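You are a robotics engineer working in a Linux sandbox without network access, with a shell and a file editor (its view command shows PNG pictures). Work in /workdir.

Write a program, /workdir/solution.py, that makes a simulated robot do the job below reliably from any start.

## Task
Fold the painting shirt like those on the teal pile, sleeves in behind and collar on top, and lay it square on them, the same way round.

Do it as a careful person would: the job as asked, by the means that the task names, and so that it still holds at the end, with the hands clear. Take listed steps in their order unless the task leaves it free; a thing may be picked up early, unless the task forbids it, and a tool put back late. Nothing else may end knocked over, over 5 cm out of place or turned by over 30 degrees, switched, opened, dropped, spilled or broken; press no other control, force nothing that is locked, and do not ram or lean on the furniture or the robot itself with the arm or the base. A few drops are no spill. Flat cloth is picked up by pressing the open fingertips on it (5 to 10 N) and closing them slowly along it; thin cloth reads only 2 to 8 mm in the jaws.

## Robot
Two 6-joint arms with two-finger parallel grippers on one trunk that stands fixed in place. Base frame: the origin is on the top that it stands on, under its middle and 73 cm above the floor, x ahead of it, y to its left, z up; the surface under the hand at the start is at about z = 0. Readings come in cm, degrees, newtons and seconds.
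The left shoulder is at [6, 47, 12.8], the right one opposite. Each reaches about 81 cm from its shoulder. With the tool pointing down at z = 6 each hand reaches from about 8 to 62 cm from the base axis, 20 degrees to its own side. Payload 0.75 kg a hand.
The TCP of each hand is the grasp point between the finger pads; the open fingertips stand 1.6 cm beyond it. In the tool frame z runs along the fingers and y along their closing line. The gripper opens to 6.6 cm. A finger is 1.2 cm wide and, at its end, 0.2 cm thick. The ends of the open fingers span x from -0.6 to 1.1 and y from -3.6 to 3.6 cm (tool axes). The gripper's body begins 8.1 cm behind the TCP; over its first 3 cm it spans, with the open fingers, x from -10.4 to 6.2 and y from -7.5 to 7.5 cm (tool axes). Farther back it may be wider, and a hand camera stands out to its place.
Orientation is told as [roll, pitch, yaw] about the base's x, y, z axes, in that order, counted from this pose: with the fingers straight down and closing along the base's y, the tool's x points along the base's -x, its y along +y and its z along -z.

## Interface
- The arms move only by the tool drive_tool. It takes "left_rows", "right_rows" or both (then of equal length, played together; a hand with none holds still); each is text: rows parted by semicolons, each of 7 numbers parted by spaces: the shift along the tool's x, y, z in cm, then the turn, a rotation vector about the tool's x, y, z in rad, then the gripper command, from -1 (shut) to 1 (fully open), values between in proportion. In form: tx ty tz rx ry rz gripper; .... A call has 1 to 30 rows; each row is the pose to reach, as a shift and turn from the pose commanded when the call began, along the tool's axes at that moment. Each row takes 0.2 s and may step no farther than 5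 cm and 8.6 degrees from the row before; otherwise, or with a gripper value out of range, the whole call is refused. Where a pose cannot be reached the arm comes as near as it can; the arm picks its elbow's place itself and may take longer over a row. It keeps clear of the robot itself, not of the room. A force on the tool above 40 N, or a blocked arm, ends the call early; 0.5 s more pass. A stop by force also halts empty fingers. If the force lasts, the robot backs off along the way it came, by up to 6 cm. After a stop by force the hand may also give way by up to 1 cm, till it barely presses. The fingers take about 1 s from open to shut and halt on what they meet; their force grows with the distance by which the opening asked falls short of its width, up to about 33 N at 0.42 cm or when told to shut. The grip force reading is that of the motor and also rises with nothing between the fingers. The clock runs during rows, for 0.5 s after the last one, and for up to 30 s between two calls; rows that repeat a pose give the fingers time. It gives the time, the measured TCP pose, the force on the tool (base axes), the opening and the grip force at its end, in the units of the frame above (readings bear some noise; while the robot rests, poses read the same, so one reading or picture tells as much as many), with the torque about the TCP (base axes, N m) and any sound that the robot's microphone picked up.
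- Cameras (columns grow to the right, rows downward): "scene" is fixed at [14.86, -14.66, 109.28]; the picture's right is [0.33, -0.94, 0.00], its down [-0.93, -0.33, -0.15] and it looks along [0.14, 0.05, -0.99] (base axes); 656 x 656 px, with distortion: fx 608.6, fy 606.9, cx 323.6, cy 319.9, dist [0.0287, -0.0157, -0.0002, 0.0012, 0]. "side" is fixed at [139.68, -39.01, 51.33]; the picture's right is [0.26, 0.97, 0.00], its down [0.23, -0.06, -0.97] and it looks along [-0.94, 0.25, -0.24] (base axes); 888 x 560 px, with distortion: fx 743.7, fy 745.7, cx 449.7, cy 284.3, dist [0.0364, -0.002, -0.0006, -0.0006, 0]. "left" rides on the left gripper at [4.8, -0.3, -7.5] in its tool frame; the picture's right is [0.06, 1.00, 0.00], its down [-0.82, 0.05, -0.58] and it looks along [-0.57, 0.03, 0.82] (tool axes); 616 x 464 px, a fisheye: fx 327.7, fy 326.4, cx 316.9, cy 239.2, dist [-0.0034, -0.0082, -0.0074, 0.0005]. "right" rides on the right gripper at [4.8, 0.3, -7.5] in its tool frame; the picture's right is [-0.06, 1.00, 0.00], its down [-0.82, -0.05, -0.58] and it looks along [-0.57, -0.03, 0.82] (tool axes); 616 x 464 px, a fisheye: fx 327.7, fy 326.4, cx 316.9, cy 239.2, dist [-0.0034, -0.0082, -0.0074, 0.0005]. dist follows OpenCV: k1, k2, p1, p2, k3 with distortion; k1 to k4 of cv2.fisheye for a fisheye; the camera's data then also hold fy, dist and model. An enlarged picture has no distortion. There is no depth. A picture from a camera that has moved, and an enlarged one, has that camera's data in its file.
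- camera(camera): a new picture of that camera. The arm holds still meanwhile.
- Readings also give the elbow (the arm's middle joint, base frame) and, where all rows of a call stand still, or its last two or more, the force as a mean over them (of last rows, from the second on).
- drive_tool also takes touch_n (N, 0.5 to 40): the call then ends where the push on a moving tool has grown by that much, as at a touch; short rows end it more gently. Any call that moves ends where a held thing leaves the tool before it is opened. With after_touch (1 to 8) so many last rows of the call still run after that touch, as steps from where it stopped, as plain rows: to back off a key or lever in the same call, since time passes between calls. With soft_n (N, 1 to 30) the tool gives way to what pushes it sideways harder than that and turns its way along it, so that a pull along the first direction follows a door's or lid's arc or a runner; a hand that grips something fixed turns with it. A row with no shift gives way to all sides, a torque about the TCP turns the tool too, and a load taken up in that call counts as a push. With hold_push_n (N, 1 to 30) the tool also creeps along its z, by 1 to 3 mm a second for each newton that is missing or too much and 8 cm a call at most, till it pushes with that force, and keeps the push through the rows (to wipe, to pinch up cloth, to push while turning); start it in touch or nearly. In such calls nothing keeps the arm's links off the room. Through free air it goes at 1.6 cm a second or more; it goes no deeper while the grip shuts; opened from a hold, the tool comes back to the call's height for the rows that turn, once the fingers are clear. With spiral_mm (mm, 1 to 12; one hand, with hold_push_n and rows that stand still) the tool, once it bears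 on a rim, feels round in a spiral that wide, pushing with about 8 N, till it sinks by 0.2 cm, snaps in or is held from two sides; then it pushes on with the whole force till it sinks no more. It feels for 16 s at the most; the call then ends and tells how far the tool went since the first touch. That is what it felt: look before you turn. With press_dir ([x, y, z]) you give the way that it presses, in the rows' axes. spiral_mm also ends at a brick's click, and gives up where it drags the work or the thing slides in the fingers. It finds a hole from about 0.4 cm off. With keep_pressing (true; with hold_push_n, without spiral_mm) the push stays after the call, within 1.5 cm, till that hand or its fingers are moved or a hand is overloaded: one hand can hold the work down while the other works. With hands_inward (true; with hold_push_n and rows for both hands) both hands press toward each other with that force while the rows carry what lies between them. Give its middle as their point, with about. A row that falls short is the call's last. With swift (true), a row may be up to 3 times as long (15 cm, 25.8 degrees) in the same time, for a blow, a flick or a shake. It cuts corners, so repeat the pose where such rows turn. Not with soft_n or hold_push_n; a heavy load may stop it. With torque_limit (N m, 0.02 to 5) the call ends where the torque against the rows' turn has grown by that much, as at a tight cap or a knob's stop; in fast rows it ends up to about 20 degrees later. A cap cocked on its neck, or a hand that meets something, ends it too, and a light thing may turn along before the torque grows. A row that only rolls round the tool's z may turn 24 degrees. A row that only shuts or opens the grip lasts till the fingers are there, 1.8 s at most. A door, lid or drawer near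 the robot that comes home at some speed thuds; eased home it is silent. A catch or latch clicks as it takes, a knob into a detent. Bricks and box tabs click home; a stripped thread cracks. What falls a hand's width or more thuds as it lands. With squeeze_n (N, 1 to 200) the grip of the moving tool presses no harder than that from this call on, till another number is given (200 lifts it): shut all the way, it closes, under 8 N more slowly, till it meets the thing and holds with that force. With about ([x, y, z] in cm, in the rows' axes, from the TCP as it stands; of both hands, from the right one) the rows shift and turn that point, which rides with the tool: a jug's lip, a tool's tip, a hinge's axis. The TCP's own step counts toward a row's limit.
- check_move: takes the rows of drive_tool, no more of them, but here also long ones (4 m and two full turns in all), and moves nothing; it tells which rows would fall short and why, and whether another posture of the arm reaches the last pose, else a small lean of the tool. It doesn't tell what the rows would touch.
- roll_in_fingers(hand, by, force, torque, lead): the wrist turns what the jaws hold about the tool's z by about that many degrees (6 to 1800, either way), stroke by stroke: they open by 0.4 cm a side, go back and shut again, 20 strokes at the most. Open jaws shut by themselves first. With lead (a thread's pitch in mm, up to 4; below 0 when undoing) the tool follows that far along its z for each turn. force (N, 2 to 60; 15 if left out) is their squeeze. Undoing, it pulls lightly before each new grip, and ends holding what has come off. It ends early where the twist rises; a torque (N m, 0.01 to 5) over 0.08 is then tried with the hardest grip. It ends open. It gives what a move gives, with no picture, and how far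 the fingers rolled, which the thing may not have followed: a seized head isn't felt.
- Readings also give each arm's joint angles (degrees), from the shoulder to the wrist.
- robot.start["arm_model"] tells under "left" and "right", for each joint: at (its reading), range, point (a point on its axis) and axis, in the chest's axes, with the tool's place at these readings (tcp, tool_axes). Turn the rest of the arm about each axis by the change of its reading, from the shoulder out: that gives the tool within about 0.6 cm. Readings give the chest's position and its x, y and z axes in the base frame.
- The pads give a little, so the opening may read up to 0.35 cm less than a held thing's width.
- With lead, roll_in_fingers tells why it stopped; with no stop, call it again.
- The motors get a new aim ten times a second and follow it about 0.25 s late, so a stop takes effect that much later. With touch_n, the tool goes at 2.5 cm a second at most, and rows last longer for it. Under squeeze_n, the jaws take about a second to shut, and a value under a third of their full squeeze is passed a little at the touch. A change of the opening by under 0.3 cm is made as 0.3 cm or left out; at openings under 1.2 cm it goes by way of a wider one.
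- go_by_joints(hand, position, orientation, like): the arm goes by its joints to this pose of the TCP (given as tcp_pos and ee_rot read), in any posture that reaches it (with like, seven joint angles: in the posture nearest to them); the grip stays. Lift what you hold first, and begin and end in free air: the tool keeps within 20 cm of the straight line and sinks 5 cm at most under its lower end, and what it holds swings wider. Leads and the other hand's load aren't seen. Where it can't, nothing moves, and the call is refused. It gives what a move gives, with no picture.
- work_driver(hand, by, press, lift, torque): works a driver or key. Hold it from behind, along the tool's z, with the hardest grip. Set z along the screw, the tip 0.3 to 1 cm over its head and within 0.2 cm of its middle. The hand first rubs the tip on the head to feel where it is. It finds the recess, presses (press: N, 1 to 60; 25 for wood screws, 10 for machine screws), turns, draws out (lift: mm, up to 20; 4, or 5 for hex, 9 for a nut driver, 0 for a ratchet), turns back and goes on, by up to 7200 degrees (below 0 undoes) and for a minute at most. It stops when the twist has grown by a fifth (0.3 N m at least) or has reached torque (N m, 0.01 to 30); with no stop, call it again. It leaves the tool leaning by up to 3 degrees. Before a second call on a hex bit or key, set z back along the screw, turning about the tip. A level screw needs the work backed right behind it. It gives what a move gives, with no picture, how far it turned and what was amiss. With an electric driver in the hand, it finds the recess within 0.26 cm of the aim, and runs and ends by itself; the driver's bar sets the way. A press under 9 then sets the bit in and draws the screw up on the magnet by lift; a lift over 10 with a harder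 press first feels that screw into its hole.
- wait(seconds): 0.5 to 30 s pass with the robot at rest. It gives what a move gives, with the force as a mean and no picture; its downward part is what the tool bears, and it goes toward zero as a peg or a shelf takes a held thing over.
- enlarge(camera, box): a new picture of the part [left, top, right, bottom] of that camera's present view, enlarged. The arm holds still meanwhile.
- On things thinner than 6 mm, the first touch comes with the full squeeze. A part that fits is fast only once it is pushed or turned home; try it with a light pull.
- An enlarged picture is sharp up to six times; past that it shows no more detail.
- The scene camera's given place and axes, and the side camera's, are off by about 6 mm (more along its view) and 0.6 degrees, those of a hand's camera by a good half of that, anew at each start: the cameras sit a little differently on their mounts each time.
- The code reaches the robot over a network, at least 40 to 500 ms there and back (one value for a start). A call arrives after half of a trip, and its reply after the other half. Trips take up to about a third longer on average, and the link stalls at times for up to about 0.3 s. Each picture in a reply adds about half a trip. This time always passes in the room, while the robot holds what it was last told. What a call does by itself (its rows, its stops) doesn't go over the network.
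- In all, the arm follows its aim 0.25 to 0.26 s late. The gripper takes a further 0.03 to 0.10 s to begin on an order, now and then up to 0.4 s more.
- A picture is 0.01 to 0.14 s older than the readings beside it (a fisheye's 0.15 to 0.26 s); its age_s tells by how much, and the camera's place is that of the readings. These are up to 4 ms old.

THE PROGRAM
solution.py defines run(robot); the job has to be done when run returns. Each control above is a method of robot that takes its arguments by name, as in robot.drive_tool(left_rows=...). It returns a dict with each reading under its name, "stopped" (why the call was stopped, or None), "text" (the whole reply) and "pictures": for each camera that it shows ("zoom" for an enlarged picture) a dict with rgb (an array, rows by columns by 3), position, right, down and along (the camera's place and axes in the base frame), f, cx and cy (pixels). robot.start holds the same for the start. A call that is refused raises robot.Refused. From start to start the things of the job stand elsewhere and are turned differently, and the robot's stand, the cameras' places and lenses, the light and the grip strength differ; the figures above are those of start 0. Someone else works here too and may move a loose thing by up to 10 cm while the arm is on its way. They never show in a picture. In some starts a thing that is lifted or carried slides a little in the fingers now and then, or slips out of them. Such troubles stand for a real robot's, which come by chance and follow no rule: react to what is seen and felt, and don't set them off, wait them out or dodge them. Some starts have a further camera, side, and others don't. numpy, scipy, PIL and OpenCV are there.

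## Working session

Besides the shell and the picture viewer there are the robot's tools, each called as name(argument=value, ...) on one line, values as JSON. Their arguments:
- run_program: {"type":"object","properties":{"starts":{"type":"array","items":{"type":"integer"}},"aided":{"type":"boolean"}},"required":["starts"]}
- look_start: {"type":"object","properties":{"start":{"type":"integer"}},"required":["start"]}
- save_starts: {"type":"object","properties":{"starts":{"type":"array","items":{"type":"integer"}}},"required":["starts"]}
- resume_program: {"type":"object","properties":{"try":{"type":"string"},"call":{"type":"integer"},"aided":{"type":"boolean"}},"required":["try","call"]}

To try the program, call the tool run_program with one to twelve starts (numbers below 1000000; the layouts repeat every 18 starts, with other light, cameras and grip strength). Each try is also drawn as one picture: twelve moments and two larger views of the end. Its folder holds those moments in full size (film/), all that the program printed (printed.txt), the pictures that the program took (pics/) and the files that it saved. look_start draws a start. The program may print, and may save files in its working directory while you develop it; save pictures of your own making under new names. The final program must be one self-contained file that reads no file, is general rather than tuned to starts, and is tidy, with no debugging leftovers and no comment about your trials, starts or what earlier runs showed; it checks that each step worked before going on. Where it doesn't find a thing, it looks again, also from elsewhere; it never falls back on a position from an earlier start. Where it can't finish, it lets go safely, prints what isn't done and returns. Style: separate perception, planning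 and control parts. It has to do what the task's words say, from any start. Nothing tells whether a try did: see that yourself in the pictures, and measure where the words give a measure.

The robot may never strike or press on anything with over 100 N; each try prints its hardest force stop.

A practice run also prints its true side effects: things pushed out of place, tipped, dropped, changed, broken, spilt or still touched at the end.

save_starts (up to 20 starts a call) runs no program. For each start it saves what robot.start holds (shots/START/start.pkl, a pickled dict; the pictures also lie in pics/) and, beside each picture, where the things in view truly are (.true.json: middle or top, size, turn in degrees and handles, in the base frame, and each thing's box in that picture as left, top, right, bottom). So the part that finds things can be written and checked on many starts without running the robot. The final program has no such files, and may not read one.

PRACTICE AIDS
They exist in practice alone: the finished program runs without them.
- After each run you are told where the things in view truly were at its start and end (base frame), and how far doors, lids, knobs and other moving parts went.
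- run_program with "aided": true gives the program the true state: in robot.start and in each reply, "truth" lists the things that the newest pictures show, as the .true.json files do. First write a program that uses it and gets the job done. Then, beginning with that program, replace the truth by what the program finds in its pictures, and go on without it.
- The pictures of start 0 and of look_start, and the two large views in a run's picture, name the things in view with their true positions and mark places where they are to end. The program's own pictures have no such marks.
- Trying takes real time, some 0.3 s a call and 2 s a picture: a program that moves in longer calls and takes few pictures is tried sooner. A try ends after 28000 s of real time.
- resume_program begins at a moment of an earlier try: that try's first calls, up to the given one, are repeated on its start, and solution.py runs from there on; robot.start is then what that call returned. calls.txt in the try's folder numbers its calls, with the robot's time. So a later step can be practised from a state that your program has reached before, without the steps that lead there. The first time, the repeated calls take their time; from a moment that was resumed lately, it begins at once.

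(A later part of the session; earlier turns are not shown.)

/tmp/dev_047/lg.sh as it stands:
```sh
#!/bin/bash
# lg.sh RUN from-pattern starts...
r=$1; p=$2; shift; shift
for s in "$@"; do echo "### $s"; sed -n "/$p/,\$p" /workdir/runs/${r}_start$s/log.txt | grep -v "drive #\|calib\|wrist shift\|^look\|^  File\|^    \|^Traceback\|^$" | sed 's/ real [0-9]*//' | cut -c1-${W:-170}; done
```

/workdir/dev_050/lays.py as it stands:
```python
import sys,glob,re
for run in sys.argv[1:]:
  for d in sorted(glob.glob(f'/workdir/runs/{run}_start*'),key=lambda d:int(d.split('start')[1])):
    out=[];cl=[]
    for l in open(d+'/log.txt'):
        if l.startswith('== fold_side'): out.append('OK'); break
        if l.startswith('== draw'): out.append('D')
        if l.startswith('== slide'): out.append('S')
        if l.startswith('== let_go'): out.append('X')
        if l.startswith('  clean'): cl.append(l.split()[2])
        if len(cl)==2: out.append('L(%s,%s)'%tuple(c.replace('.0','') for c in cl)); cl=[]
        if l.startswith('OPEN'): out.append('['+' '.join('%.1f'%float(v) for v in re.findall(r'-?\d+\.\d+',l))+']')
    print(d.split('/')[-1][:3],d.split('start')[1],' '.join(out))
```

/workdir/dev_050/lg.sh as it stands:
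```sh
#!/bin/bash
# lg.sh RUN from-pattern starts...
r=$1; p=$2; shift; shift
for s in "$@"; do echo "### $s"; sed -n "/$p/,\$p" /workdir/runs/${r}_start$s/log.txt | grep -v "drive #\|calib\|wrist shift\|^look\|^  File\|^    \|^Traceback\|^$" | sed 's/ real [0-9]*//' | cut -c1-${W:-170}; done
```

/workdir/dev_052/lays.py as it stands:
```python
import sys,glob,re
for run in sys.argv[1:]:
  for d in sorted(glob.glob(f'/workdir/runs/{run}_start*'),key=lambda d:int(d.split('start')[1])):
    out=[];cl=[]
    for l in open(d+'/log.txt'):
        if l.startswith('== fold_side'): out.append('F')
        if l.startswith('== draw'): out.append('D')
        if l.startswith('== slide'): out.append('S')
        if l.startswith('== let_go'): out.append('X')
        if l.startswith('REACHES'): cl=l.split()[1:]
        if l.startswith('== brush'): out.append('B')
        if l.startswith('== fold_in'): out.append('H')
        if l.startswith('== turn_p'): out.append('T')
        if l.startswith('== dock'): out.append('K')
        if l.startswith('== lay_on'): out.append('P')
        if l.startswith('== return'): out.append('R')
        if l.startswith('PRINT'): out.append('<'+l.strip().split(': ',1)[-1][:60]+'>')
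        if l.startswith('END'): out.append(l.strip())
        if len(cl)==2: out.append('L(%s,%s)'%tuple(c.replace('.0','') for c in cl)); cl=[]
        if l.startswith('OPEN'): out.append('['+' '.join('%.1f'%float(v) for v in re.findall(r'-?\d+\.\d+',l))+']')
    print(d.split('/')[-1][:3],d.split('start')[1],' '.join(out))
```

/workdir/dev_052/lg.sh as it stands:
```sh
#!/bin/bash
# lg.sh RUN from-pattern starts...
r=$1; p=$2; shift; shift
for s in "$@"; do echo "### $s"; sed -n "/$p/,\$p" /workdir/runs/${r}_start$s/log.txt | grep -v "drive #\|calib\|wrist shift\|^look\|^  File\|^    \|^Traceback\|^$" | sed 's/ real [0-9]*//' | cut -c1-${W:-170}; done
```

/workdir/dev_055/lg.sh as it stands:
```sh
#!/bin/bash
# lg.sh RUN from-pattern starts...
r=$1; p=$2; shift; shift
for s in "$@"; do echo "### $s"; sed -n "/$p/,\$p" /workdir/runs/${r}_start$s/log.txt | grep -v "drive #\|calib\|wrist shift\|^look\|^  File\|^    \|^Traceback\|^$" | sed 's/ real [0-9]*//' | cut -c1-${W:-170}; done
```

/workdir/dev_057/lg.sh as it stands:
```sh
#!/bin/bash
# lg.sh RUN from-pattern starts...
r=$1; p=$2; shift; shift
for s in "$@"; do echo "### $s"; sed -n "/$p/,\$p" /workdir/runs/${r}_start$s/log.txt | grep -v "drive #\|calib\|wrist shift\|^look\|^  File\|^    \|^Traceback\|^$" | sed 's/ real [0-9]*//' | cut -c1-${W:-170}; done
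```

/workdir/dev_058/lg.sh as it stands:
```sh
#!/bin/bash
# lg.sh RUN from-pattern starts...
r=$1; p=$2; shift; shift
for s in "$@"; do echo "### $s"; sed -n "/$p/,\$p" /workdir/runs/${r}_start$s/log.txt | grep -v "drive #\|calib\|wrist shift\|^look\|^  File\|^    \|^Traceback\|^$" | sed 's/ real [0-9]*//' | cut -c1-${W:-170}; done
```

run_program(starts=[38,39,40,41,42,43,44,45,46,47,48,49], aided=true)

```text
start 38: the program ran to its end; ended at 371 s after 226 calls; force stops 0; side effects: none; picture: runs/062_start38/film.png
truly, at the start (base frame, cm): teal painting shirt middle [16.0, 6.2, 3.2], its own corners (two of the hem, then the upper outer ends) [[8.3, 4.5, 0.1], [15.3, 6.4, 0.1], [22.5, -2.8, 0.1], [9.4, 12.9, 0.1]], the middle of its top edge [24.7, 5.3, 0.5], 20% lying open; folded teal shirt middle [31.0, 43.1, 3.1], turned 78.0 degrees; folded teal shirt middle [30.0, 43.3, 1.0], turned 75.0 degrees
truly, at the end (base frame, cm): teal painting shirt middle [30.3, 42.8, 5.3], its own corners (two of the hem, then the upper outer ends) [[22.8, 36.0, 5.0], [21.7, 49.4, 5.0], [26.3, 46.2, 4.7], [27.9, 38.8, 5.5]], the middle of its top edge [19.1, 43.4, 3.9], 30% lying open; folded teal shirt middle [30.9, 42.6, 3.1], turned 87.0 degrees; folded teal shirt middle [29.9, 42.4, 1.0], turned 87.0 degrees

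start 39: the program ran to its end; ended at 483 s after 291 calls; force stops 0; side effects: none; picture: runs/062_start39/film.png
truly, at the start (base frame, cm): teal painting shirt middle [25.5, 17.9, 3.2], its own corners (two of the hem, then the upper outer ends) [[17.6, 19.1, 0.1], [24.9, 18.4, 0.1], [28.4, 7.3, 0.1], [21.6, 26.6, 0.1]], the middle of its top edge [33.2, 14.1, 0.5], 21% lying open; folded teal shirt middle [39.3, 34.9, 3.1], turned 84.0 degrees; folded teal shirt middle [38.3, 35.2, 1.0], turned 81.0 degrees
truly, at the end (base frame, cm): teal painting shirt middle [41.0, 33.2, 5.4], its own corners (two of the hem, then the upper outer ends) [[32.6, 30.3, 5.1], [31.8, 37.3, 5.2], [37.6, 31.3, 5.1], [37.8, 30.9, 6.0]], the middle of its top edge [30.0, 32.9, 4.3], 30% lying open; folded teal shirt middle [40.8, 33.2, 3.1], turned 93.0 degrees; folded teal shirt middle [39.2, 32.5, 1.0], turned 93.0 degrees

start 40: the program ran to its end; ended at 605 s after 345 calls; force stops 0; side effects: smock pile was pushed out of place; picture: runs/062_start40/film.png
truly, at the start (base frame, cm): teal painting shirt middle [21.5, 17.4, 3.2], its own corners (two of the hem, then the upper outer ends) [[13.6, 17.7, 0.1], [20.9, 17.8, 0.1], [25.4, 7.1, 0.1], [16.8, 25.6, 0.1]], the middle of its top edge [29.6, 14.3, 0.5], 20% lying open; folded teal shirt middle [31.0, 38.4, 3.1], turned 88.0 degrees; folded teal shirt middle [30.0, 38.3, 1.0], turned 85.0 degrees
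truly, at the end (base frame, cm): teal painting shirt middle [35.6, 28.8, 5.4], its own corners (two of the hem, then the upper outer ends) [[27.4, 22.0, 4.6], [27.5, 31.2, 5.6], [28.8, 28.8, 4.7], [39.2, 27.7, 5.6]], the middle of its top edge [24.6, 24.8, 4.3], 28% lying open; folded teal shirt middle [35.2, 28.6, 3.1], turned 108.0 degrees; folded teal shirt middle [33.1, 28.3, 1.0], turned 107.0 degrees
Not done: the pile doesn't go where it is pushed.

start 41: the program ran to its end; ended at 789 s after 428 calls; force stops 0; side effects: smock is still touched; picture: runs/062_start41/film.png
truly, at the start (base frame, cm): teal painting shirt middle [32.0, 9.0, 3.2], its own corners (two of the hem, then the upper outer ends) [[24.1, 8.9, 0.1], [31.4, 9.4, 0.1], [36.6, -1.0, 0.1], [26.8, 16.9, 0.1]], the middle of its top edge [40.3, 6.4, 0.5], 20% lying open; folded teal shirt middle [28.5, 34.7, 3.1], turned 80.0 degrees; folded teal shirt middle [27.5, 35.0, 1.0], turned 77.0 degrees
truly, at the end (base frame, cm): teal painting shirt middle [25.8, -7.7, 0.4], its own corners (two of the hem, then the upper outer ends) [[48.8, 7.4, 0.2], [48.0, -23.7, 1.3], [16.6, -27.6, 0.1], [16.2, 15.1, 0.1]], the middle of its top edge [6.2, -7.5, 0.2], 97% lying open; folded teal shirt middle [27.5, 35.0, 1.0], turned 77.0 degrees; folded teal shirt middle [28.5, 34.7, 3.1], turned 80.0 degrees
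This attempt has failed: the first side isn't folded well (askew)
This attempt has failed: the first side isn't folded well (askew)
This attempt has failed: stopped in row 1 (left hand): the arm was blocked (arm near the other arm); the commanded pose is now the measured one
EXC KeyboardInterrupt()

start 42: the program ran to its end; ended at 439 s after 231 calls; force stops 0; side effects: none; picture: runs/062_start42/film.png
truly, at the start (base frame, cm): teal painting shirt middle [27.3, 27.1, 3.2], its own corners (two of the hem, then the upper outer ends) [[19.9, 29.9, 0.1], [26.9, 27.7, 0.1], [27.9, 16.1, 0.1], [25.4, 36.4, 0.1]], the middle of its top edge [34.1, 21.7, 0.5], 20% lying open; folded teal shirt middle [41.0, 52.1, 3.1], turned 99.0 degrees; folded teal shirt middle [39.9, 51.0, 1.0], turned 96.0 degrees
truly, at the end (base frame, cm): teal painting shirt middle [44.0, 51.1, 5.4], its own corners (two of the hem, then the upper outer ends) [[35.0, 48.4, 5.1], [34.5, 55.3, 5.0], [39.8, 49.1, 4.6], [46.0, 49.9, 4.9]], the middle of its top edge [32.9, 49.3, 4.2], 29% lying open; folded teal shirt middle [44.0, 50.9, 3.1], turned 94.0 degrees; folded teal shirt middle [42.7, 50.4, 1.0], turned 94.0 degrees

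start 43: the program ran to its end; ended at 638 s after 363 calls; force stops 0; side effects: none; picture: runs/062_start43/film.png
truly, at the start (base frame, cm): teal painting shirt middle [34.7, 10.2, 3.2], its own corners (two of the hem, then the upper outer ends) [[27.2, 13.0, 0.1], [34.2, 10.8, 0.1], [35.2, -0.8, 0.1], [32.8, 19.5, 0.1]], the middle of its top edge [41.4, 4.7, 0.5], 20% lying open; folded teal shirt middle [32.5, 35.8, 3.1], turned 82.0 degrees; folded teal shirt middle [31.5, 36.2, 1.0], turned 79.0 degrees
truly, at the end (base frame, cm): teal painting shirt middle [28.3, -4.3, 1.0], its own corners (two of the hem, then the upper outer ends) [[39.1, -15.1, 0.2], [32.5, -13.8, 0.2], [15.9, -9.7, 2.7], [40.5, 5.6, 0.1]], the middle of its top edge [18.6, 9.6, 0.2], 58% lying open; folded teal shirt middle [32.5, 35.8, 3.1], turned 82.0 degrees; folded teal shirt middle [31.5, 36.2, 1.0], turned 79.0 degrees; scented lotus leaflet middle [9.3, 84.7, 8.3], turned 90.0 degrees
This attempt has failed: the folded shirt isn't neat (length)
Spreading anew: the left hand can't reach [ 6.8 -6.6  0. ]
Spreading anew: the left hand can't reach [ 6.9 -6.6  0. ]
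Spreading anew: the way is out of reach
Spreading anew: the left hand can't reach [7.8 2.7 0. ]
Spreading anew: the right hand can't reach [9.9 6.3 0. ]
Spreading anew: the right hand can't reach [9.9 6.4 0. ]
Spreading anew: the right hand can't reach [13.4  5.5  0. ]
Spreading anew: the right hand can't reach [13.4  5.5  0. ]
EXC KeyboardInterrupt()

start 44: the program ran to its end; ended at 464 s after 275 calls; force stops 0; side effects: none; picture: runs/062_start44/film.png
truly, at the start (base frame, cm): teal painting shirt middle [22.6, 19.9, 3.2], its own corners (two of the hem, then the upper outer ends) [[14.7, 19.4, 0.1], [21.9, 20.3, 0.1], [27.7, 10.2, 0.1], [17.0, 27.5, 0.1]], the middle of its top edge [31.0, 17.8, 0.5], 20% lying open; folded teal shirt middle [38.3, 40.7, 3.1], turned 94.0 degrees; folded teal shirt middle [37.1, 40.1, 1.0], turned 91.0 degrees
truly, at the end (base frame, cm): teal painting shirt middle [39.2, 39.0, 5.4], its own corners (two of the hem, then the upper outer ends) [[31.5, 34.6, 5.0], [30.6, 43.4, 5.0], [35.5, 41.1, 4.7], [36.6, 36.5, 5.5]], the middle of its top edge [27.5, 40.6, 4.2], 30% lying open; folded teal shirt middle [38.7, 38.7, 3.1], turned 84.0 degrees; folded teal shirt middle [38.0, 39.0, 1.0], turned 84.0 degrees

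start 45: the program ran to its end; ended at 541 s after 270 calls; force stops 0; side effects: none; picture: runs/062_start45/film.png
truly, at the start (base frame, cm): teal painting shirt middle [27.6, 25.2, 3.2], its own corners (two of the hem, then the upper outer ends) [[19.8, 23.6, 0.1], [26.8, 25.4, 0.1], [33.9, 16.1, 0.1], [21.0, 32.0, 0.1]], the middle of its top edge [36.2, 24.1, 0.5], 20% lying open; folded teal shirt middle [38.9, 50.9, 3.1], turned 66.0 degrees; folded teal shirt middle [38.0, 50.5, 1.0], turned 63.0 degrees
truly, at the end (base frame, cm): teal painting shirt middle [39.7, 48.6, 5.5], its own corners (two of the hem, then the upper outer ends) [[28.7, 47.1, 4.9], [35.0, 58.7, 5.2], [38.3, 50.0, 5.2], [38.4, 52.0, 6.5]], the middle of its top edge [29.6, 52.9, 4.4], 28% lying open; folded teal shirt middle [39.4, 48.5, 3.1], turned 67.0 degrees; folded teal shirt middle [38.5, 48.7, 1.0], turned 68.0 degrees

start 46: the program ran to its end; ended at 514 s after 309 calls; force stops 0; side effects: none; picture: runs/062_start46/film.png
truly, at the start (base frame, cm): teal painting shirt middle [19.6, 10.9, 3.2], its own corners (two of the hem, then the upper outer ends) [[12.2, 13.8, 0.1], [19.1, 11.5, 0.1], [19.9, -0.1, 0.1], [17.8, 20.2, 0.1]], the middle of its top edge [26.2, 5.4, 0.5], 21% lying open; folded teal shirt middle [32.5, 46.0, 3.1], turned 92.0 degrees; folded teal shirt middle [31.5, 45.6, 1.0], turned 89.0 degrees
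truly, at the end (base frame, cm): teal painting shirt middle [32.7, 44.5, 5.4], its own corners (two of the hem, then the upper outer ends) [[25.4, 40.2, 4.9], [22.8, 47.9, 4.6], [34.2, 50.6, 5.1], [30.3, 45.5, 6.1]], the middle of its top edge [20.3, 42.6, 4.2], 29% lying open; folded teal shirt middle [32.6, 43.7, 3.1], turned 100.0 degrees; folded teal shirt middle [31.4, 42.9, 1.0], turned 99.0 degrees

start 47: the program ran to its end; ended at 381 s after 227 calls; force stops 0; side effects: none; picture: runs/062_start47/film.png
truly, at the start (base frame, cm): teal painting shirt middle [23.2, 17.7, 3.2], its own corners (two of the hem, then the upper outer ends) [[15.4, 19.3, 0.1], [22.7, 18.2, 0.1], [25.5, 6.9, 0.1], [19.8, 26.6, 0.1]], the middle of its top edge [30.8, 13.4, 0.5], 20% lying open; folded teal shirt middle [32.1, 39.4, 3.1], turned 110.0 degrees; folded teal shirt middle [31.2, 38.5, 1.0], turned 107.0 degrees
truly, at the end (base frame, cm): teal painting shirt middle [33.8, 39.6, 5.4], its own corners (two of the hem, then the upper outer ends) [[28.4, 32.4, 5.8], [24.5, 37.9, 5.1], [31.2, 44.2, 5.1], [34.4, 34.4, 5.0]], the middle of its top edge [23.5, 36.3, 4.5], 28% lying open; folded teal shirt middle [34.5, 38.3, 3.1], turned 117.0 degrees; folded teal shirt middle [33.6, 38.0, 1.0], turned 117.0 degrees

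start 48: the program ran to its end; ended at 429 s after 252 calls; force stops 0; side effects: none; picture: runs/062_start48/film.png
truly, at the start (base frame, cm): teal painting shirt middle [28.2, 23.0, 3.2], its own corners (two of the hem, then the upper outer ends) [[20.3, 23.6, 0.1], [27.6, 23.4, 0.1], [31.7, 12.5, 0.1], [23.9, 31.4, 0.1]], the middle of its top edge [36.2, 19.6, 0.5], 21% lying open; folded teal shirt middle [33.6, 43.0, 3.1], turned 65.0 degrees; folded teal shirt middle [32.7, 42.5, 1.0], turned 63.0 degrees
truly, at the end (base frame, cm): teal painting shirt middle [33.1, 41.1, 5.3], its own corners (two of the hem, then the upper outer ends) [[24.8, 42.0, 5.1], [27.2, 48.6, 5.0], [29.6, 41.3, 4.6], [30.7, 44.3, 5.2]], the middle of its top edge [22.9, 45.8, 3.7], 30% lying open; folded teal shirt middle [33.3, 40.1, 3.1], turned 68.0 degrees; folded teal shirt middle [32.8, 40.2, 1.0], turned 70.0 degrees

start 49: the program ran to its end; ended at 459 s after 274 calls; force stops 0; side effects: none; picture: runs/062_start49/film.png
truly, at the start (base frame, cm): teal painting shirt middle [21.2, 13.4, 3.2], its own corners (two of the hem, then the upper outer ends) [[13.4, 11.9, 0.1], [20.5, 13.6, 0.1], [27.3, 4.2, 0.1], [14.8, 20.3, 0.1]], the middle of its top edge [29.8, 12.2, 0.5], 20% lying open; folded teal shirt middle [30.4, 40.1, 3.1], turned 82.0 degrees; folded teal shirt middle [29.4, 40.5, 1.0], turned 79.0 degrees
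truly, at the end (base frame, cm): teal painting shirt middle [31.1, 38.4, 5.4], its own corners (two of the hem, then the upper outer ends) [[21.6, 37.2, 5.1], [22.2, 44.4, 5.1], [28.6, 36.3, 4.7], [30.0, 33.4, 6.0]], the middle of its top edge [20.6, 41.3, 4.8], 28% lying open; folded teal shirt middle [31.2, 38.3, 3.1], turned 80.0 degrees; folded teal shirt middle [30.0, 39.0, 1.0], turned 80.0 degrees
Once more: the cloth has slipped out of the left hand
```

```bash
cd /workdir; cp -r dev dev_062; rm -f dev_062/*.png; python3 dev/lays.py 062; grep -H "^FINAL\|^laid\|^ONPILE" runs/062_*/log.txt | sed 's/runs.062_start//; s/.log.txt//' | cut -c1-230
```

```text
062 38 D L(12.5,17) [0.8 0.5 0.3 0.0 0.0] F S F S S H T K P R OK END #226 real 1790
062 39 D L(9.5,17) [10.7 0.8 0.8 1.8 0.4] L(17,15.5) [4.2 1.0 0.6 0.1 0.0] L(17,15) [0.0 0.6 0.2 0.0 0.0] F S F S H T K P R OK END #291 real 2267
062 40 D L(7.5,17) [15.3 0.9 2.4 2.9 0.1] L(17,13.5) [1.1 0.7 1.2 0.7 0.0] L(17,17) [1.3 0.7 0.5 0.2 0.0] L(17,17) [0.1 0.7 0.2 0.2 0.0] F S F S H T K P R <the pile doesn't go where it is pushed.> X END #345 real 2582
062 41 D L(7.5,17) [8.2 0.9 2.1 3.1 0.0] L(16.5,17) [0.0 0.6 0.4 0.3 0.0] F S F <the first side isn't folded well (askew)> X [11.3 1.3 3.4 2.4 0.0] S [11.0 1.3 3.8 2.4 0.0] B [4.3 1.0 2.8 1.4 0.0] L(13.5,17) [0.6 1.0 1.2 0.1 0.0] S [0.5 1.1 1.3 0.2 0.0] B [1.3 1.0 1.8 1.0 0.0] L(15.5,17) [0.3 0.6 0.9 0.2 0.0] F S F <the first side isn't folded well (askew)> X [10.0 1.2 2.4 2.6 0.0] S [11.3 1.4 3.4 2.1 0.0] B [9.7 1.1 2.3 4.0 0.0] L(10.5,17) [3.1 0.9 1.3 1.5 0.0] L(13.5,17) [1.3 0.6 1.1 1.3 0.0] L(14,17) [0.8 0.7 1.0 0.2 0.0] F S <stopped in row 1 (left hand): the arm was blocked (arm near > X [6.9 1.1 1.5 0.9 0.0] S [6.9 1.1 1.5 1.0 0.0] B [8.7 1.1 2.9 1.2 0.0] S [12.3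 1.1 2.0 2.0 0.0] L(15.5,17) [1.9 1.0 0.4 0.8 0.0] L(12.5,17) [1.4 0.8 0.9 0.8 0.0] S [0.7 0.5 1.4 1.1 0.0] L(17,17) [0.3 0.4 0.3 0.0 0.0] F S <PRINT EXC KeyboardInterrupt()> END #428 real 3306
062 42 D L(15,17) [3.4 0.8 0.6 1.2 0.0] L(17,17) [0.2 0.7 0.3 0.1 0.0] F S F S H T K P R OK END #231 real 2154
062 43 D L(7.5,17) [11.8 1.1 2.6 2.2 0.0] L(17,14) [1.2 0.7 2.4 1.0 0.0] L(17,16) [0.0 0.5 0.1 0.0 0.0] F S F S H T <the folded shirt isn't neat (length)> X <the left hand can't reach [ 6.8 -6.6  0. ]> X <the left hand can't reach [ 6.9 -6.6  0. ]> X M L(8.5,8.5) [27.8 1.6 2.8 3.9 0.0] U L(10,8) L(8,7.5) <the way is out of reach> X L(7.5,10.5) [12.0 1.0 2.4 4.5 0.1] U <the left hand can't reach [7.8 2.7 0. ]> X [11.1 0.9 2.7 4.4 0.0] U L(10.5,13.5) L(7.5,10) <the right hand can't reach [9.9 6.3 0. ]> X <the right hand can't reach [9.9 6.4 0. ]> X M [23.8 0.7 0.9 2.3 0.0] <the right hand can't reach [13.4  5.5  0. ]> X [23.8 0.7 0.9 2.3 0.0] <the right hand can't reach [13.4  5.5  0. ]> X [23.8 0.7 0.9 2.3 0.1] M <PRINT EXC KeyboardInterrupt()> END #361 real 3301
062 44 D L(13,17) [3.6 0.4 0.7 0.5 0.0] L(17,17) [0.1 0.9 0.4 1.0 0.0] F S F S H T K P R OK END #275 real 2145
062 45 D L(14,17) [4.3 0.7 0.6 0.9 0.0] L(17,17) [3.2 0.7 0.3 0.1 0.0] L(17,17) [1.2 0.7 0.3 0.1 0.0] L(17,17) [0.0 0.6 0.2 0.1 0.0] F S F S H T K P R OK END #270 real 2704
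062 46 D D L(13,17) [2.9 0.9 1.0 0.6 0.0] L(16.5,17) [0.3 1.0 0.3 0.1 0.0] S [0.5 1.1 1.6 1.1 0.0] L(15.5,16) [0.1 0.4 1.1 1.2 0.0] L(16.5,17) [0.0 0.3 0.2 0.1 0.0] F S F S H T K P R OK END #309 real 2427
062 47 D L(13,17) [2.9 0.8 1.4 2.1 0.0] L(17,17) [0.0 0.6 0.2 0.6 0.0] F S F S H T K P R OK END #227 real 1897
062 48 D L(9,17) [3.0 0.8 0.5 0.6 0.0] L(17,17) [0.1 0.9 0.3 0.0 0.0] F S F S H T K P R OK END #252 real 2067
062 49 D L(10.5,17) [10.3 0.8 1.1 1.0 0.0] L(16,17) [0.0 0.5 0.3 0.0 0.0] F S F S <the cloth has slipped out of the left hand> X F S H T K P R OK END #273 real 2238
38:ONPILE [-0.3,0.0,3.4] REL mid[-0.4,-0.1] hem[[-7.5,-7.5],[-9.5,6.1]] cuffs[[-4.8,3.0],[-2.7,-4.2]] neck[-11.7,-0.2] top7.5 ['[40.2,5.0,28.0]', '[41.2,4.7,28.0]']
38:laid REL mid[-0.4,-0.1] hem[[-7.5,-7.5],[-9.5,6.1]] cuffs[[-4.8,3.0],[-2.7,-4.2]] neck[-11.7,-0.2] top7.5
38:FINAL REL mid[-0.6,0.2] hem[[-7.7,-7.0],[-9.5,6.3]] cuffs[[-4.8,3.4],[-2.8,-4.0]] neck[-11.8,0.2] top7.5 [30.1,43.1,0.0] home [30.9,43.1,-11.0]
39:ONPILE [0.0,-0.3,1.7] REL mid[0.1,-0.3] hem[[-8.4,-2.9],[-8.9,4.3]] cuffs[[-3.3,-2.0],[-3.3,-2.5]] neck[-10.8,-0.1] top7.5 ['[39.6,3.2,35.0]', '[40.8,3.2,34.0]']
39:laid REL mid[0.1,-0.3] hem[[-8.4,-2.9],[-8.9,4.3]] cuffs[[-3.3,-2.0],[-3.3,-2.5]] neck[-10.8,-0.1] top7.5
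39:FINAL REL mid[0.2,-0.0] hem[[-8.3,-2.5],[-8.8,4.6]] cuffs[[-3.3,-1.7],[-3.1,-2.1]] neck[-10.8,0.3] top7.7 [41.5,33.6,4.2] home [40.4,34.5,-5.8]
40:ONPILE [0.2,0.2,-2.9] REL mid[0.4,0.1] hem[[-9.5,-3.8],[-6.5,5.3]] cuffs[[-6.2,2.3],[3.4,-2.1]] neck[-11.2,-0.2] top7.8 ['[37.8,4.9,31.0]', '[38.8,4.7,31.0]']
40:laid REL mid[0.4,0.1] hem[[-9.5,-3.8],[-6.5,5.3]] cuffs[[-6.2,2.3],[3.4,-2.1]] neck[-11.2,-0.2] top7.8
42:ONPILE [-0.0,-0.4,3.5] REL mid[0.0,-0.4] hem[[-9.1,-2.5],[-9.1,4.4]] cuffs[[-4.3,-2.2],[2.0,-1.8]] neck[-11.0,-1.5] top7.8 ['[38.0,5.7,30.0]', '[39.0,5.5,30.0]']
42:laid REL mid[0.0,-0.4] hem[[-9.1,-2.5],[-9.1,4.4]] cuffs[[-4.3,-2.2],[2.0,-1.8]] neck[-11.0,-1.5] top7.8
42:FINAL REL mid[0.0,0.2] hem[[-9.2,-1.9],[-9.2,5.1]] cuffs[[-4.3,-1.5],[1.9,-1.1]] neck[-11.2,-0.8] top7.8 [43.5,51.3,6.7] home [41.0,51.5,9.7]
44:ONPILE [-0.3,0.3,-1.1] REL mid[0.5,0.0] hem[[-6.6,-5.3],[-8.5,3.6]] cuffs[[-3.5,1.9],[-1.8,-2.6]] neck[-11.2,0.6] top7.2 ['[39.5,1.0,19.0]', '[40.4,0.9,20.0]']
44:laid REL mid[0.5,0.0] hem[[-6.6,-5.3],[-8.5,3.6]] cuffs[[-3.5,1.9],[-1.8,-2.6]] neck[-11.2,0.6] top7.2
44:FINAL REL mid[0.5,0.4] hem[[-6.7,-4.8],[-8.5,3.8]] cuffs[[-3.4,2.1],[-1.9,-2.4]] neck[-11.3,0.7] top7.2 [38.7,38.8,-5.4] home [38.2,39.6,4.6]
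45:ONPILE [0.6,-0.3,3.4] REL mid[0.2,0.2] hem[[-9.2,-5.7],[-8.1,7.7]] cuffs[[-1.6,1.0],[-2.3,2.9]] neck[-10.6,0.2] top7.8 ['[39.3,4.0,29.0]', '[40.4,3.8,29.0]']
45:laid REL mid[0.2,0.2] hem[[-9.2,-5.7],[-8.1,7.7]] cuffs[[-1.6,1.0],[-2.3,2.9]] neck[-10.6,0.2] top7.8
45:FINAL REL mid[0.2,0.2] hem[[-9.3,-5.5],[-8.0,7.7]] cuffs[[-1.6,1.0],[-2.3,2.8]] neck[-10.7,0.2] top7.8 [39.1,48.6,-20.9] home [38.4,49.9,-22.9]
46:ONPILE [-0.3,0.1,-0.2] REL mid[0.3,0.4] hem[[-7.7,-2.6],[-8.9,5.5]] cuffs[[2.7,6.3],[-1.9,1.9]] neck[-12.3,0.6] top7.5 ['[39.5,4.6,30.0]', '[40.6,4.3,31.0]']
46:laid REL mid[0.3,0.4] hem[[-7.7,-2.6],[-8.9,5.5]] cuffs[[2.7,6.3],[-1.9,1.9]] neck[-12.3,0.6] top7.5
46:FINAL REL mid[0.2,0.8] hem[[-7.7,-2.2],[-8.9,5.8]] cuffs[[2.8,6.5],[-2.0,2.2]] neck[-12.3,1.1] top7.5 [31.9,43.7,9.9] home [32.0,44.5,2.9]
47:ONPILE [-0.1,0.6,-5.8] REL mid[0.0,0.8] hem[[-8.0,-3.1],[-9.0,3.5]] cuffs[[-0.2,6.1],[-1.8,-4.1]] neck[-10.7,2.5] top7.8 ['[37.4,4.1,39.0]', '[38.3,4.0,40.0]']
47:laid REL mid[0.0,0.8] hem[[-8.0,-3.1],[-9.0,3.5]] cuffs[[-0.2,6.1],[-1.8,-4.1]] neck[-10.7,2.5] top7.8
47:FINAL REL mid[-0.0,1.5] hem[[-8.1,-2.5],[-9.1,4.2]] cuffs[[-0.3,6.8],[-1.9,-3.4]] neck[-10.7,3.2] top7.8 [34.0,38.5,21.7] home [32.4,38.7,20.7]
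48:ONPILE [-0.7,0.4,-3.2] REL mid[-0.4,0.4] hem[[-8.4,-1.7],[-8.7,5.3]] cuffs[[-3.6,-0.6],[-3.7,2.7]] neck[-11.7,1.1] top7.1 ['[38.5,4.3,37.0]', '[39.6,4.2,37.0]']
48:laid REL mid[-0.4,0.4] hem[[-8.4,-1.7],[-8.7,5.3]] cuffs[[-3.6,-0.6],[-3.7,2.7]] neck[-11.7,1.1] top7.1
48:FINAL REL mid[-0.6,0.9] hem[[-8.6,-1.4],[-8.8,5.6]] cuffs[[-3.9,-0.3],[-4.0,2.9]] neck[-11.8,1.4] top7.4 [33.1,40.3,-19.3] home [33.3,41.6,-23.3]
49:ONPILE [0.4,0.3,-4.8] REL mid[-0.1,-0.0] hem[[-9.3,-2.8],[-9.9,4.3]] cuffs[[-2.2,-2.5],[-0.2,-5.1]] neck[-10.9,0.9] top7.7 ['[38.3,5.0,31.0]', '[39.3,4.9,31.0]']
49:laid REL mid[-0.1,-0.0] hem[[-9.3,-2.8],[-9.9,4.3]] cuffs[[-2.2,-2.5],[-0.2,-5.1]] neck[-10.9,0.9] top7.7
49:FINAL REL mid[-0.1,0.1] hem[[-9.3,-2.8],[-9.9,4.4]] cuffs[[-2.2,-2.4],[-0.3,-5.0]] neck[-11.0,1.1] top7.7 [31.1,39.1,-10.9] home [30.5,39.8,-6.9]
```

```bash
cd /workdir; W=230 dev/lg.sh 062 "== return_pile" 40; sed -n '/== return_pile/,$p' runs/062_start40/log.txt | grep "drive" | head -40 | cut -c1-150
```

```text
### 40
== return_pile #238
laid REL mid[0.4,0.1] hem[[-9.5,-3.8],[-6.5,5.3]] cuffs[[-6.2,2.3],[3.4,-2.1]] neck[-11.2,-0.2] top7.8
box [38.3,3.9,29.5] [20.9,18.5] out 0.7 ['[37.8,4.9,31.0]', '[38.8,4.7,31.0]']
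pushes r15 w90 s0 l15 t-18 c1.5 ->[33.1,17.9,11.5] | l15 w90 s1 l19 t-13 c0.9 ->[31.2,36.9,-1.9]
  table right ? [43.3,-7.9,1.1] [-5.0,14.0]
box [34.9,17.2,7.5] [21.0,18.2] out 0.7 ['[33.9,16.8,10.0]', '[35.3,17.7,8.0]']
pushes r35 w90 s0 l3 t5 c-2.3 ->[34.4,20.2,12.9] | l15 w90 s1 l17 t-15 c1.1 ->[32.3,36.9,-1.9]
  table right ? [38.9,4.9,1.1] [-2.0,35.0]
box [34.5,18.9,7.9] [21.0,18.3] out 0.8 ['[33.5,18.6,9.0]', '[34.9,19.4,7.0]']
pushes l15 w90 s0 l18 t-3 c0.2 ->[32.3,36.9,5.1]
  table left ? [36.1,6.3,1.1] [1.0,15.0]
box [33.2,35.1,-1.9] [21.1,17.9] out 0.9 ['[32.0,35.2,0.0]', '[33.3,35.4,-1.0]']
pushes l15 w-90 s0 l6 t11 c-2.3 ->[33.5,29.1,8.9] | l15 w90 s2 l8 t-4 c0.6 ->[32.3,36.9,5.1]
  table left ? [31.3,47.9,1.1] [3.0,-15.0]
box [33.3,29.7,7.9] [21.2,17.2] out 0.5 ['[32.1,29.8,8.0]', '[33.6,30.1,8.0]']
pushes l15 w90 s1 l7 t-3 c0.5 ->[32.3,36.9,5.1]
  table left ? [34.6,17.0,1.1] [1.0,15.0]
box [33.2,35.1,-0.9] [21.3,17.5] out 0.6 ['[31.9,35.5,0.0]', '[33.4,35.5,-1.0]']
pushes l15 w-90 s0 l6 t11 c-2.3 ->[33.6,29.2,9.9] | l15 w90 s2 l8 t-5 c0.8 ->[32.3,36.9,5.1]
  table left ? [31.0,47.9,1.1] [3.0,-15.0]
box [33.4,29.7,8.9] [21.4,17.2] out 0.4 ['[32.1,29.8,9.0]', '[33.8,30.1,9.0]']
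pushes l15 w90 s1 l7 t-4 c0.7 ->[32.3,36.9,5.1]
  table left ? [34.7,17.0,1.1] [1.0,15.0]
box [33.2,35.0,1.1] [21.6,17.6] out 0.6 ['[31.8,35.4,0.0]', '[33.5,35.4,-1.0]']
pushes l15 w-90 s0 l6 t11 c-2.3 ->[33.9,29.1,11.9] | l15 w90 s3 l8 t-7 c1.1 ->[32.3,36.9,5.1]
  table left ? [30.7,47.7,1.1] [3.0,-15.0]
box [33.9,29.6,10.9] [21.6,17.1] out 0.5 ['[32.5,29.6,11.0]', '[34.5,30.1,11.0]']
pushes l15 w90 s4 l8 t-6 c1.0 ->[32.3,36.9,5.1]
  table left ? [35.3,16.8,1.1] [0.0,15.0]
box [33.6,35.1,0.1] [21.9,17.5] out 0.5 ['[32.0,35.5,0.0]', '[34.0,35.5,-1.0]']
pushes l15 w-90 s0 l8 t18 c-3.1 ->[34.8,27.7,18.1] | l15 w90 s3 l10 t-13 c1.8 ->[32.3,36.9,5.1]
  table left ? [30.5,47.8,1.1] [3.0,-15.0]
box [34.5,27.8,16.1] [21.8,17.5] out 0.4 ['[33.1,28.3,17.0]', '[35.2,28.6,18.0]']
PRINT Not done: the pile doesn't go where it is pushed.
== let_go #344 t603
END #345
    drive #240 t418.0 n1  r tip[25.4,-12.2,38.7] err[0.1,0.1,-0.6] F[-0.0,-1.0,-0.0] o6.60 
    drive #246 t424.6 n5  r tip[43.4,-8.1,1.9] err[0.1,-0.1,-0.2] F[2.0,2.0,4.0] o6.60 
    drive #247 t427.0 n9 3.0 r tip[43.4,-8.0,0.5] err[0.1,-0.1,-1.6] F[2.0,0.0,10.0] o6.60 
    drive #248 t428.2 n3  r tip[43.5,-7.8,10.9] err[0.3,0.2,-1.2] F[-0.0,-1.0,-4.0] o6.60 
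    drive #250 t430.7 n5  r tip[43.2,-8.2,0.5] err[-0.1,-0.2,-0.0] F[3.0,1.0,11.0] o6.60 
    drive #251 t436.1 n24  r tip[34.0,5.1,0.6] err[-0.1,0.1,0.1] F[9.0,15.0,-1.0] o6.60 
    drive #252 t437.5 n4  r tip[34.0,5.3,12.8] err[-0.0,0.3,-0.7] F[-4.0,-5.0,-5.0] o6.60 
    drive #256 t443.7 n5  r tip[38.8,4.6,1.9] err[-0.1,-0.2,-0.2] F[2.0,2.0,3.0] o6.60 
    drive #257 t446.2 n9 3.0 r tip[38.9,4.7,0.8] err[-0.0,-0.2,-1.3] F[0.0,-4.0,9.0] o6.60 
    drive #258 t447.4 n3  r tip[38.9,4.8,11.2] err[0.1,-0.1,-0.9] F[-1.0,-1.0,-4.0] o6.60 
    drive #260 t449.8 n5  r tip[38.9,4.7,0.8] err[-0.0,-0.1,0.0] F[2.0,-3.0,8.0] o6.60 
    drive #261 t452.8 n12  r tip[39.4,8.4,0.8] err[-0.1,0.2,0.0] F[11.0,14.0,-3.0] o6.60 
    drive #262 t454.2 n4  r tip[39.9,8.0,13.8] err[0.4,-0.2,0.0] F[12.0,14.0,2.0] o6.60 
    drive #266 t461.1 n5  l tip[36.0,6.3,2.0] err[-0.1,-0.0,-0.1] F[2.0,-2.0,3.0] o6.58 
    drive #267 t463.6 n9 3.0 l tip[36.0,6.3,0.2] err[-0.1,-0.0,-1.9] F[4.0,-6.0,12.0] o6.58 
    drive #268 t464.8 n3  l tip[36.1,6.3,10.3] err[0.1,0.0,-1.8] F[9.0,-13.0,2.0] o6.58 
    drive #270 t467.5 n6  l tip[35.9,6.4,0.2] err[-0.2,0.1,-0.0] F[2.0,-2.0,7.0] o6.58 
    drive #271 t472.9 n24  l tip[33.5,24.5,0.2] err[0.3,0.3,0.0] F[-5.0,7.0,2.0] o6.58 
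    drive #272 t474.3 n4  l tip[33.4,24.0,13.4] err[0.3,-0.2,0.2] F[0.0,1.0,-4.0] o6.58 
    drive #276 t481.5 n5  l tip[31.1,48.0,2.2] err[-0.2,0.1,0.1] F[1.0,-0.0,4.0] o6.58 
    drive #277 t483.9 n9 3.0 l tip[31.1,48.0,1.2] err[-0.2,0.1,-0.9] F[1.0,0.0,4.0] o6.58 
    drive #278 t485.1 n3  l tip[31.5,48.0,11.5] err[0.3,0.1,-0.6] F[-0.0,0.0,-5.0] o6.58 
    drive #280 t487.6 n5  l tip[31.0,48.0,1.3] err[-0.3,0.1,0.0] F[2.0,0.0,4.0] o6.58 
    drive #281 t490.6 n12  l tip[29.3,41.2,1.3] err[0.0,-0.1,0.0] F[8.0,-1.0,-4.0] o6.58 
    drive #282 t492.2 n4  l tip[29.2,41.3,14.4] err[0.0,0.0,0.2] F[1.0,0.0,-5.0] o6.58 
    drive #286 t498.7 n5  l tip[34.5,17.0,2.1] err[-0.1,0.0,0.0] F[1.0,-1.0,4.0] o6.58 
    drive #287 t501.1 n9 3.0 l tip[34.4,17.0,0.6] err[-0.1,0.0,-1.5] F[1.0,-0.0,3.0] o6.58 
    drive #288 t502.3 n3  l tip[34.5,16.9,10.9] err[-0.0,-0.1,-1.3] F[-1.0,1.0,-5.0] o6.58 
    drive #290 t504.8 n5  l tip[34.4,17.2,0.4] err[-0.1,0.2,-0.1] F[2.0,-2.0,3.0] o6.58 
    drive #291 t509.0 n18  l tip[33.1,24.2,0.5] err[0.2,0.0,-0.0] F[-5.0,7.0,0.0] o6.58 
    drive #292 t510.4 n4  l tip[33.1,24.1,13.8] err[0.2,-0.1,0.2] F[-0.0,1.0,-5.0] o6.58 
    drive #296 t517.7 n5  l tip[30.9,47.9,2.1] err[-0.1,-0.0,-0.0] F[1.0,1.0,4.0] o6.58 
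    drive #297 t520.1 n9 3.0 l tip[30.9,47.9,1.2] err[-0.1,0.0,-0.9] F[1.0,2.0,4.0] o6.58 
    drive #298 t521.3 n3  l tip[31.2,47.8,11.5] err[0.2,-0.1,-0.6] F[0.0,1.0,-5.0] o6.58 
    drive #300 t523.8 n5  l tip[30.8,47.8,1.2] err[-0.2,-0.1,0.0] F[1.0,0.0,5.0] o6.58 
    drive #301 t526.8 n12  l tip[29.2,41.2,1.2] err[0.1,-0.1,0.0] F[7.0,-2.0,-2.0] o6.58 
    drive #302 t528.2 n4  l tip[29.2,41.2,14.2] err[0.1,-0.1,0.0] F[-0.0,0.0,-4.0] o6.58 
    drive #306 t534.7 n5  l tip[34.7,17.2,2.0] err[-0.0,0.2,-0.1] F[2.0,-2.0,3.0] o6.58 
    drive #307 t537.1 n9 3.0 l tip[34.7,17.2,0.4] err[0.0,0.2,-1.7] F[2.0,-2.0,3.0] o6.58 
    drive #308 t538.4 n3  l tip[34.7,17.1,10.7] err[0.1,0.0,-1.4] F[-1.0,1.0,-4.0] o6.58 
```

```bash
cd /workdir; W=200 dev/lg.sh 062 "== fold_side" 41 | grep -v "^neck\|^SPREAD\|^remed\|shift" | head -75
```

```text
### 41
== fold_side #55 t97
FIT [5.7,-1.2,-1.2] cuffs [[10.5,18.6],[11.8,-19.8]]
-- slide #56 t97
FIT [5.8,-7.9,-0.8] cuffs [[11.9,21.8],[11.2,-18.9]]
  pinched l[18.2,11.5,0.6] want[18.2,11.5] lean[0.0,0.0] o0.21
  pinched r[46.5,5.7,0.7] want[46.3,5.2] lean[30.0,16.0] o0.34
FIT [7.1,-6.4,3.6] cuffs [[9.9,22.2],[8.7,-19.6]]
HELD [7.1,-6.4,3.6] goal [5.8,-3.0,0.0] true mid[27.0,-4.4,0.4] corners[[47.8,12.7,1.5],[50.5,-17.8,0.2],[19.6,-24.8,0.1],[17.0,17.7,1.5]] neck[8.2,-5.7,0.2] top2.8 open0.94
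== fold_side #83 t147
FIT [6.6,-5.7,3.1] cuffs [[2.7,7.6],[11.0,-21.1]]
SIDE off the line 0.07 askew 1.13 uneven 0.27 [8.0,8.6,8.9,9.4,9.9,10.1,10.0] [16.9,20.7,20.2,15.8,15.6,15.7,15.5]
CHECK the first side isn't folded well off the line 0.07 askew 1.13 uneven 0.27
PRINT This attempt has failed: the first side isn't folded well (askew)
== let_go #86 t152
== run #87 t154
FIT [7.1,-10.2,3.5] cuffs [[2.6,12.0],[10.7,-16.7]]
OPEN body 11.32 sleeves 1.33 collar 3.41 wrinkles 2.39 beyond 0.00
-- slide #88 t154
FIT [7.0,-10.2,3.3] cuffs [[2.6,12.0],[11.1,-16.7]]
OPEN body 10.99 sleeves 1.33 collar 3.79 wrinkles 2.43 beyond 0.00
-- stroke #97 t169
FIT [5.5,-1.1,-4.6] cuffs [[7.3,15.4],[11.8,-21.7]]
OPEN body 4.34 sleeves 0.98 collar 2.78 wrinkles 1.45 beyond 0.00
REACHES 13.5 17.0
== lay_out #106 t188
  pinched l[11.7,10.1,1.3] want[11.7,10.4] lean[-12.0,-18.0] o0.42
  pinched r[11.4,-9.9,0.4] want[11.4,-10.3] lean[-10.0,28.0] o0.29
FIT [5.0,-2.0,-0.8] cuffs [[4.8,14.8],[14.9,-19.9]]
OPEN body 0.61 sleeves 1.04 collar 1.18 wrinkles 0.11 beyond 0.00
-- slide #125 t228
FIT [6.7,-8.7,0.6] cuffs [[5.0,14.6],[15.3,-19.6]]
OPEN body 0.54 sleeves 1.06 collar 1.34 wrinkles 0.18 beyond 0.00
-- stroke #134 t244
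FIT [4.9,7.4,-16.6] cuffs [[4.8,15.5],[14.9,-20.4]]
OPEN body 1.29 sleeves 0.96 collar 1.81 wrinkles 0.97 beyond 0.00
REACHES 15.5 17.0
== lay_out #143 t263
  pinched l[13.3,16.5,1.0] want[13.2,16.7] lean[-10.0,-14.0] o0.30
  pinched r[9.5,-2.9,0.7] want[9.3,-3.0] lean[-18.0,48.0] o0.20
  pinched r[10.4,-2.3,0.7] want[10.3,-2.8] lean[-12.0,49.0] o0.34
FIT [4.7,-0.8,2.0] cuffs [[17.1,18.8],[14.1,-20.2]]
OPEN body 0.34 sleeves 0.62 collar 0.90 wrinkles 0.19 beyond 0.00
== fold_side #167 t310
FIT [4.6,-0.7,1.9] cuffs [[17.1,18.8],[14.2,-20.3]]
-- slide #168 t310
FIT [6.1,-7.7,-1.0] cuffs [[16.6,18.7],[14.7,-20.0]]
  pinched l[23.2,8.4,0.7] want[23.2,8.5] lean[0.0,0.0] o0.27
  pinched r[46.8,4.5,0.8] want[46.6,4.3] lean[28.0,14.0] o0.29
FIT [7.0,-7.6,4.9] cuffs [[15.0,20.3],[8.7,-18.9]]
HELD [7.0,-7.6,4.9] goal [5.8,-3.0,0.0] true mid[27.0,-5.1,0.5] corners[[48.1,11.9,1.0],[49.8,-17.3,0.2],[19.7,-23.2,0.7],[20.5,9.2,0.8]] neck[7.4,-6.3,0.2] top2.9 open0.91
== fold_side #199 t358
FIT [6.5,-6.6,3.5] cuffs [[3.4,8.4],[13.6,-21.0]]
SIDE off the line 0.31 askew 1.36 uneven 0.21 [8.7,8.9,9.3,9.6,10.3,10.9,11.3] [15.8,20.1,20.5,15.9,16.2,15.8,15.2]
CHECK the first side isn't folded well off the line 0.31 askew 1.36 uneven 0.21
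PRINT This attempt has failed: the first side isn't folded well (askew)
== let_go #202 t363
== run #203 t364
FIT [7.1,-11.5,6.6] cuffs [[3.6,13.1],[12.5,-16.8]]
OPEN body 10.02 sleeves 1.22 collar 2.42 wrinkles 2.56 beyond 0.00
-- slide #204 t364
FIT [6.5,-9.4,1.6] cuffs [[3.0,11.3],[13.2,-16.8]]
OPEN body 11.28 sleeves 1.41 collar 3.35 wrinkles 2.11 beyond 0.00
-- stroke #213 t380
FIT [4.0,6.1,-14.7] cuffs [[11.9,14.4],[16.9,-19.3]]
OPEN body 9.69 sleeves 1.09 collar 2.28 wrinkles 3.96 beyond 0.00
REACHES 10.5 17.0
== lay_out #222 t399
  pinched l[10.8,13.3,1.0] want[10.8,13.5] lean[-12.0,-10.0] o0.42
  pinched r[10.7,-3.2,0.4] want[10.8,-3.4] lean[-16.0,36.0] o0.23
FIT [3.6,-2.1,1.2] cuffs [[15.9,16.2],[11.3,-20.8]]
OPEN body 3.11 sleeves 0.89 collar 1.33 wrinkles 1.54 beyond 0.00
REACHES 13.5 17.0
== lay_out #241 t443
  pinched l[8.7,7.6,1.5] want[8.8,7.7] lean[-18.0,-24.0] o0.40
```

```bash
cd /workdir; cat dev/b.py; ONLY=41 python3 dev/b.py 062 fold_side 99
```

```text
"""b.py RUN pattern [index] [box]: montage of one top view per start of a batch -> dev/m1.png"""
import sys,glob,cv2,numpy as np,os,re
run,pat=sys.argv[1],sys.argv[2]; idx=int(sys.argv[3]) if len(sys.argv)>3 else -1
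x0,x1,y0,y1=[float(v) for v in os.environ.get('B','0,58,-34,42').split(',')]; k=float(os.environ.get('S',0.62)); C=int(os.environ.get('C',4))
only=os.environ.get('ONLY'); ims=[]
for d in sorted(glob.glob('/workdir/runs/%s_start*'%run),key=lambda d:int(re.findall(r'start(\d+)',d)[0])):
    s=re.findall(r'start(\d+)',d)[0]
    if only and s not in only.split(','): continue
    f=sorted(glob.glob(d+'/v*%s*.png'%pat))
    try: fs=f if idx==99 else [f[idx]]
    except IndexError: continue
    for f in fs:
        im=cv2.imread(f); H,W=im.shape[:2]
        im=im[int(H-(x1+8)*8):int(H-(x0+8)*8),int(W-(y1+50)*8):int(W-(y0+50)*8)]; im=cv2.resize(im,None,fx=k,fy=k,interpolation=cv2.INTER_AREA)
        cv2.putText(im,s+' '+os.path.basename(f)[:-4],(3,14),0,0.45,(255,255,255),2); cv2.putText(im,s+' '+os.path.basename(f)[:-4],(3,14),0,0.45,(0,0,0),1); ims.append(im)
while len(ims)%C: ims.append(0*ims[0])
cv2.imwrite('/workdir/dev/m1.png',np.vstack([np.hstack(ims[i:i+C]) for i in range(0,len(ims),C)]))
```

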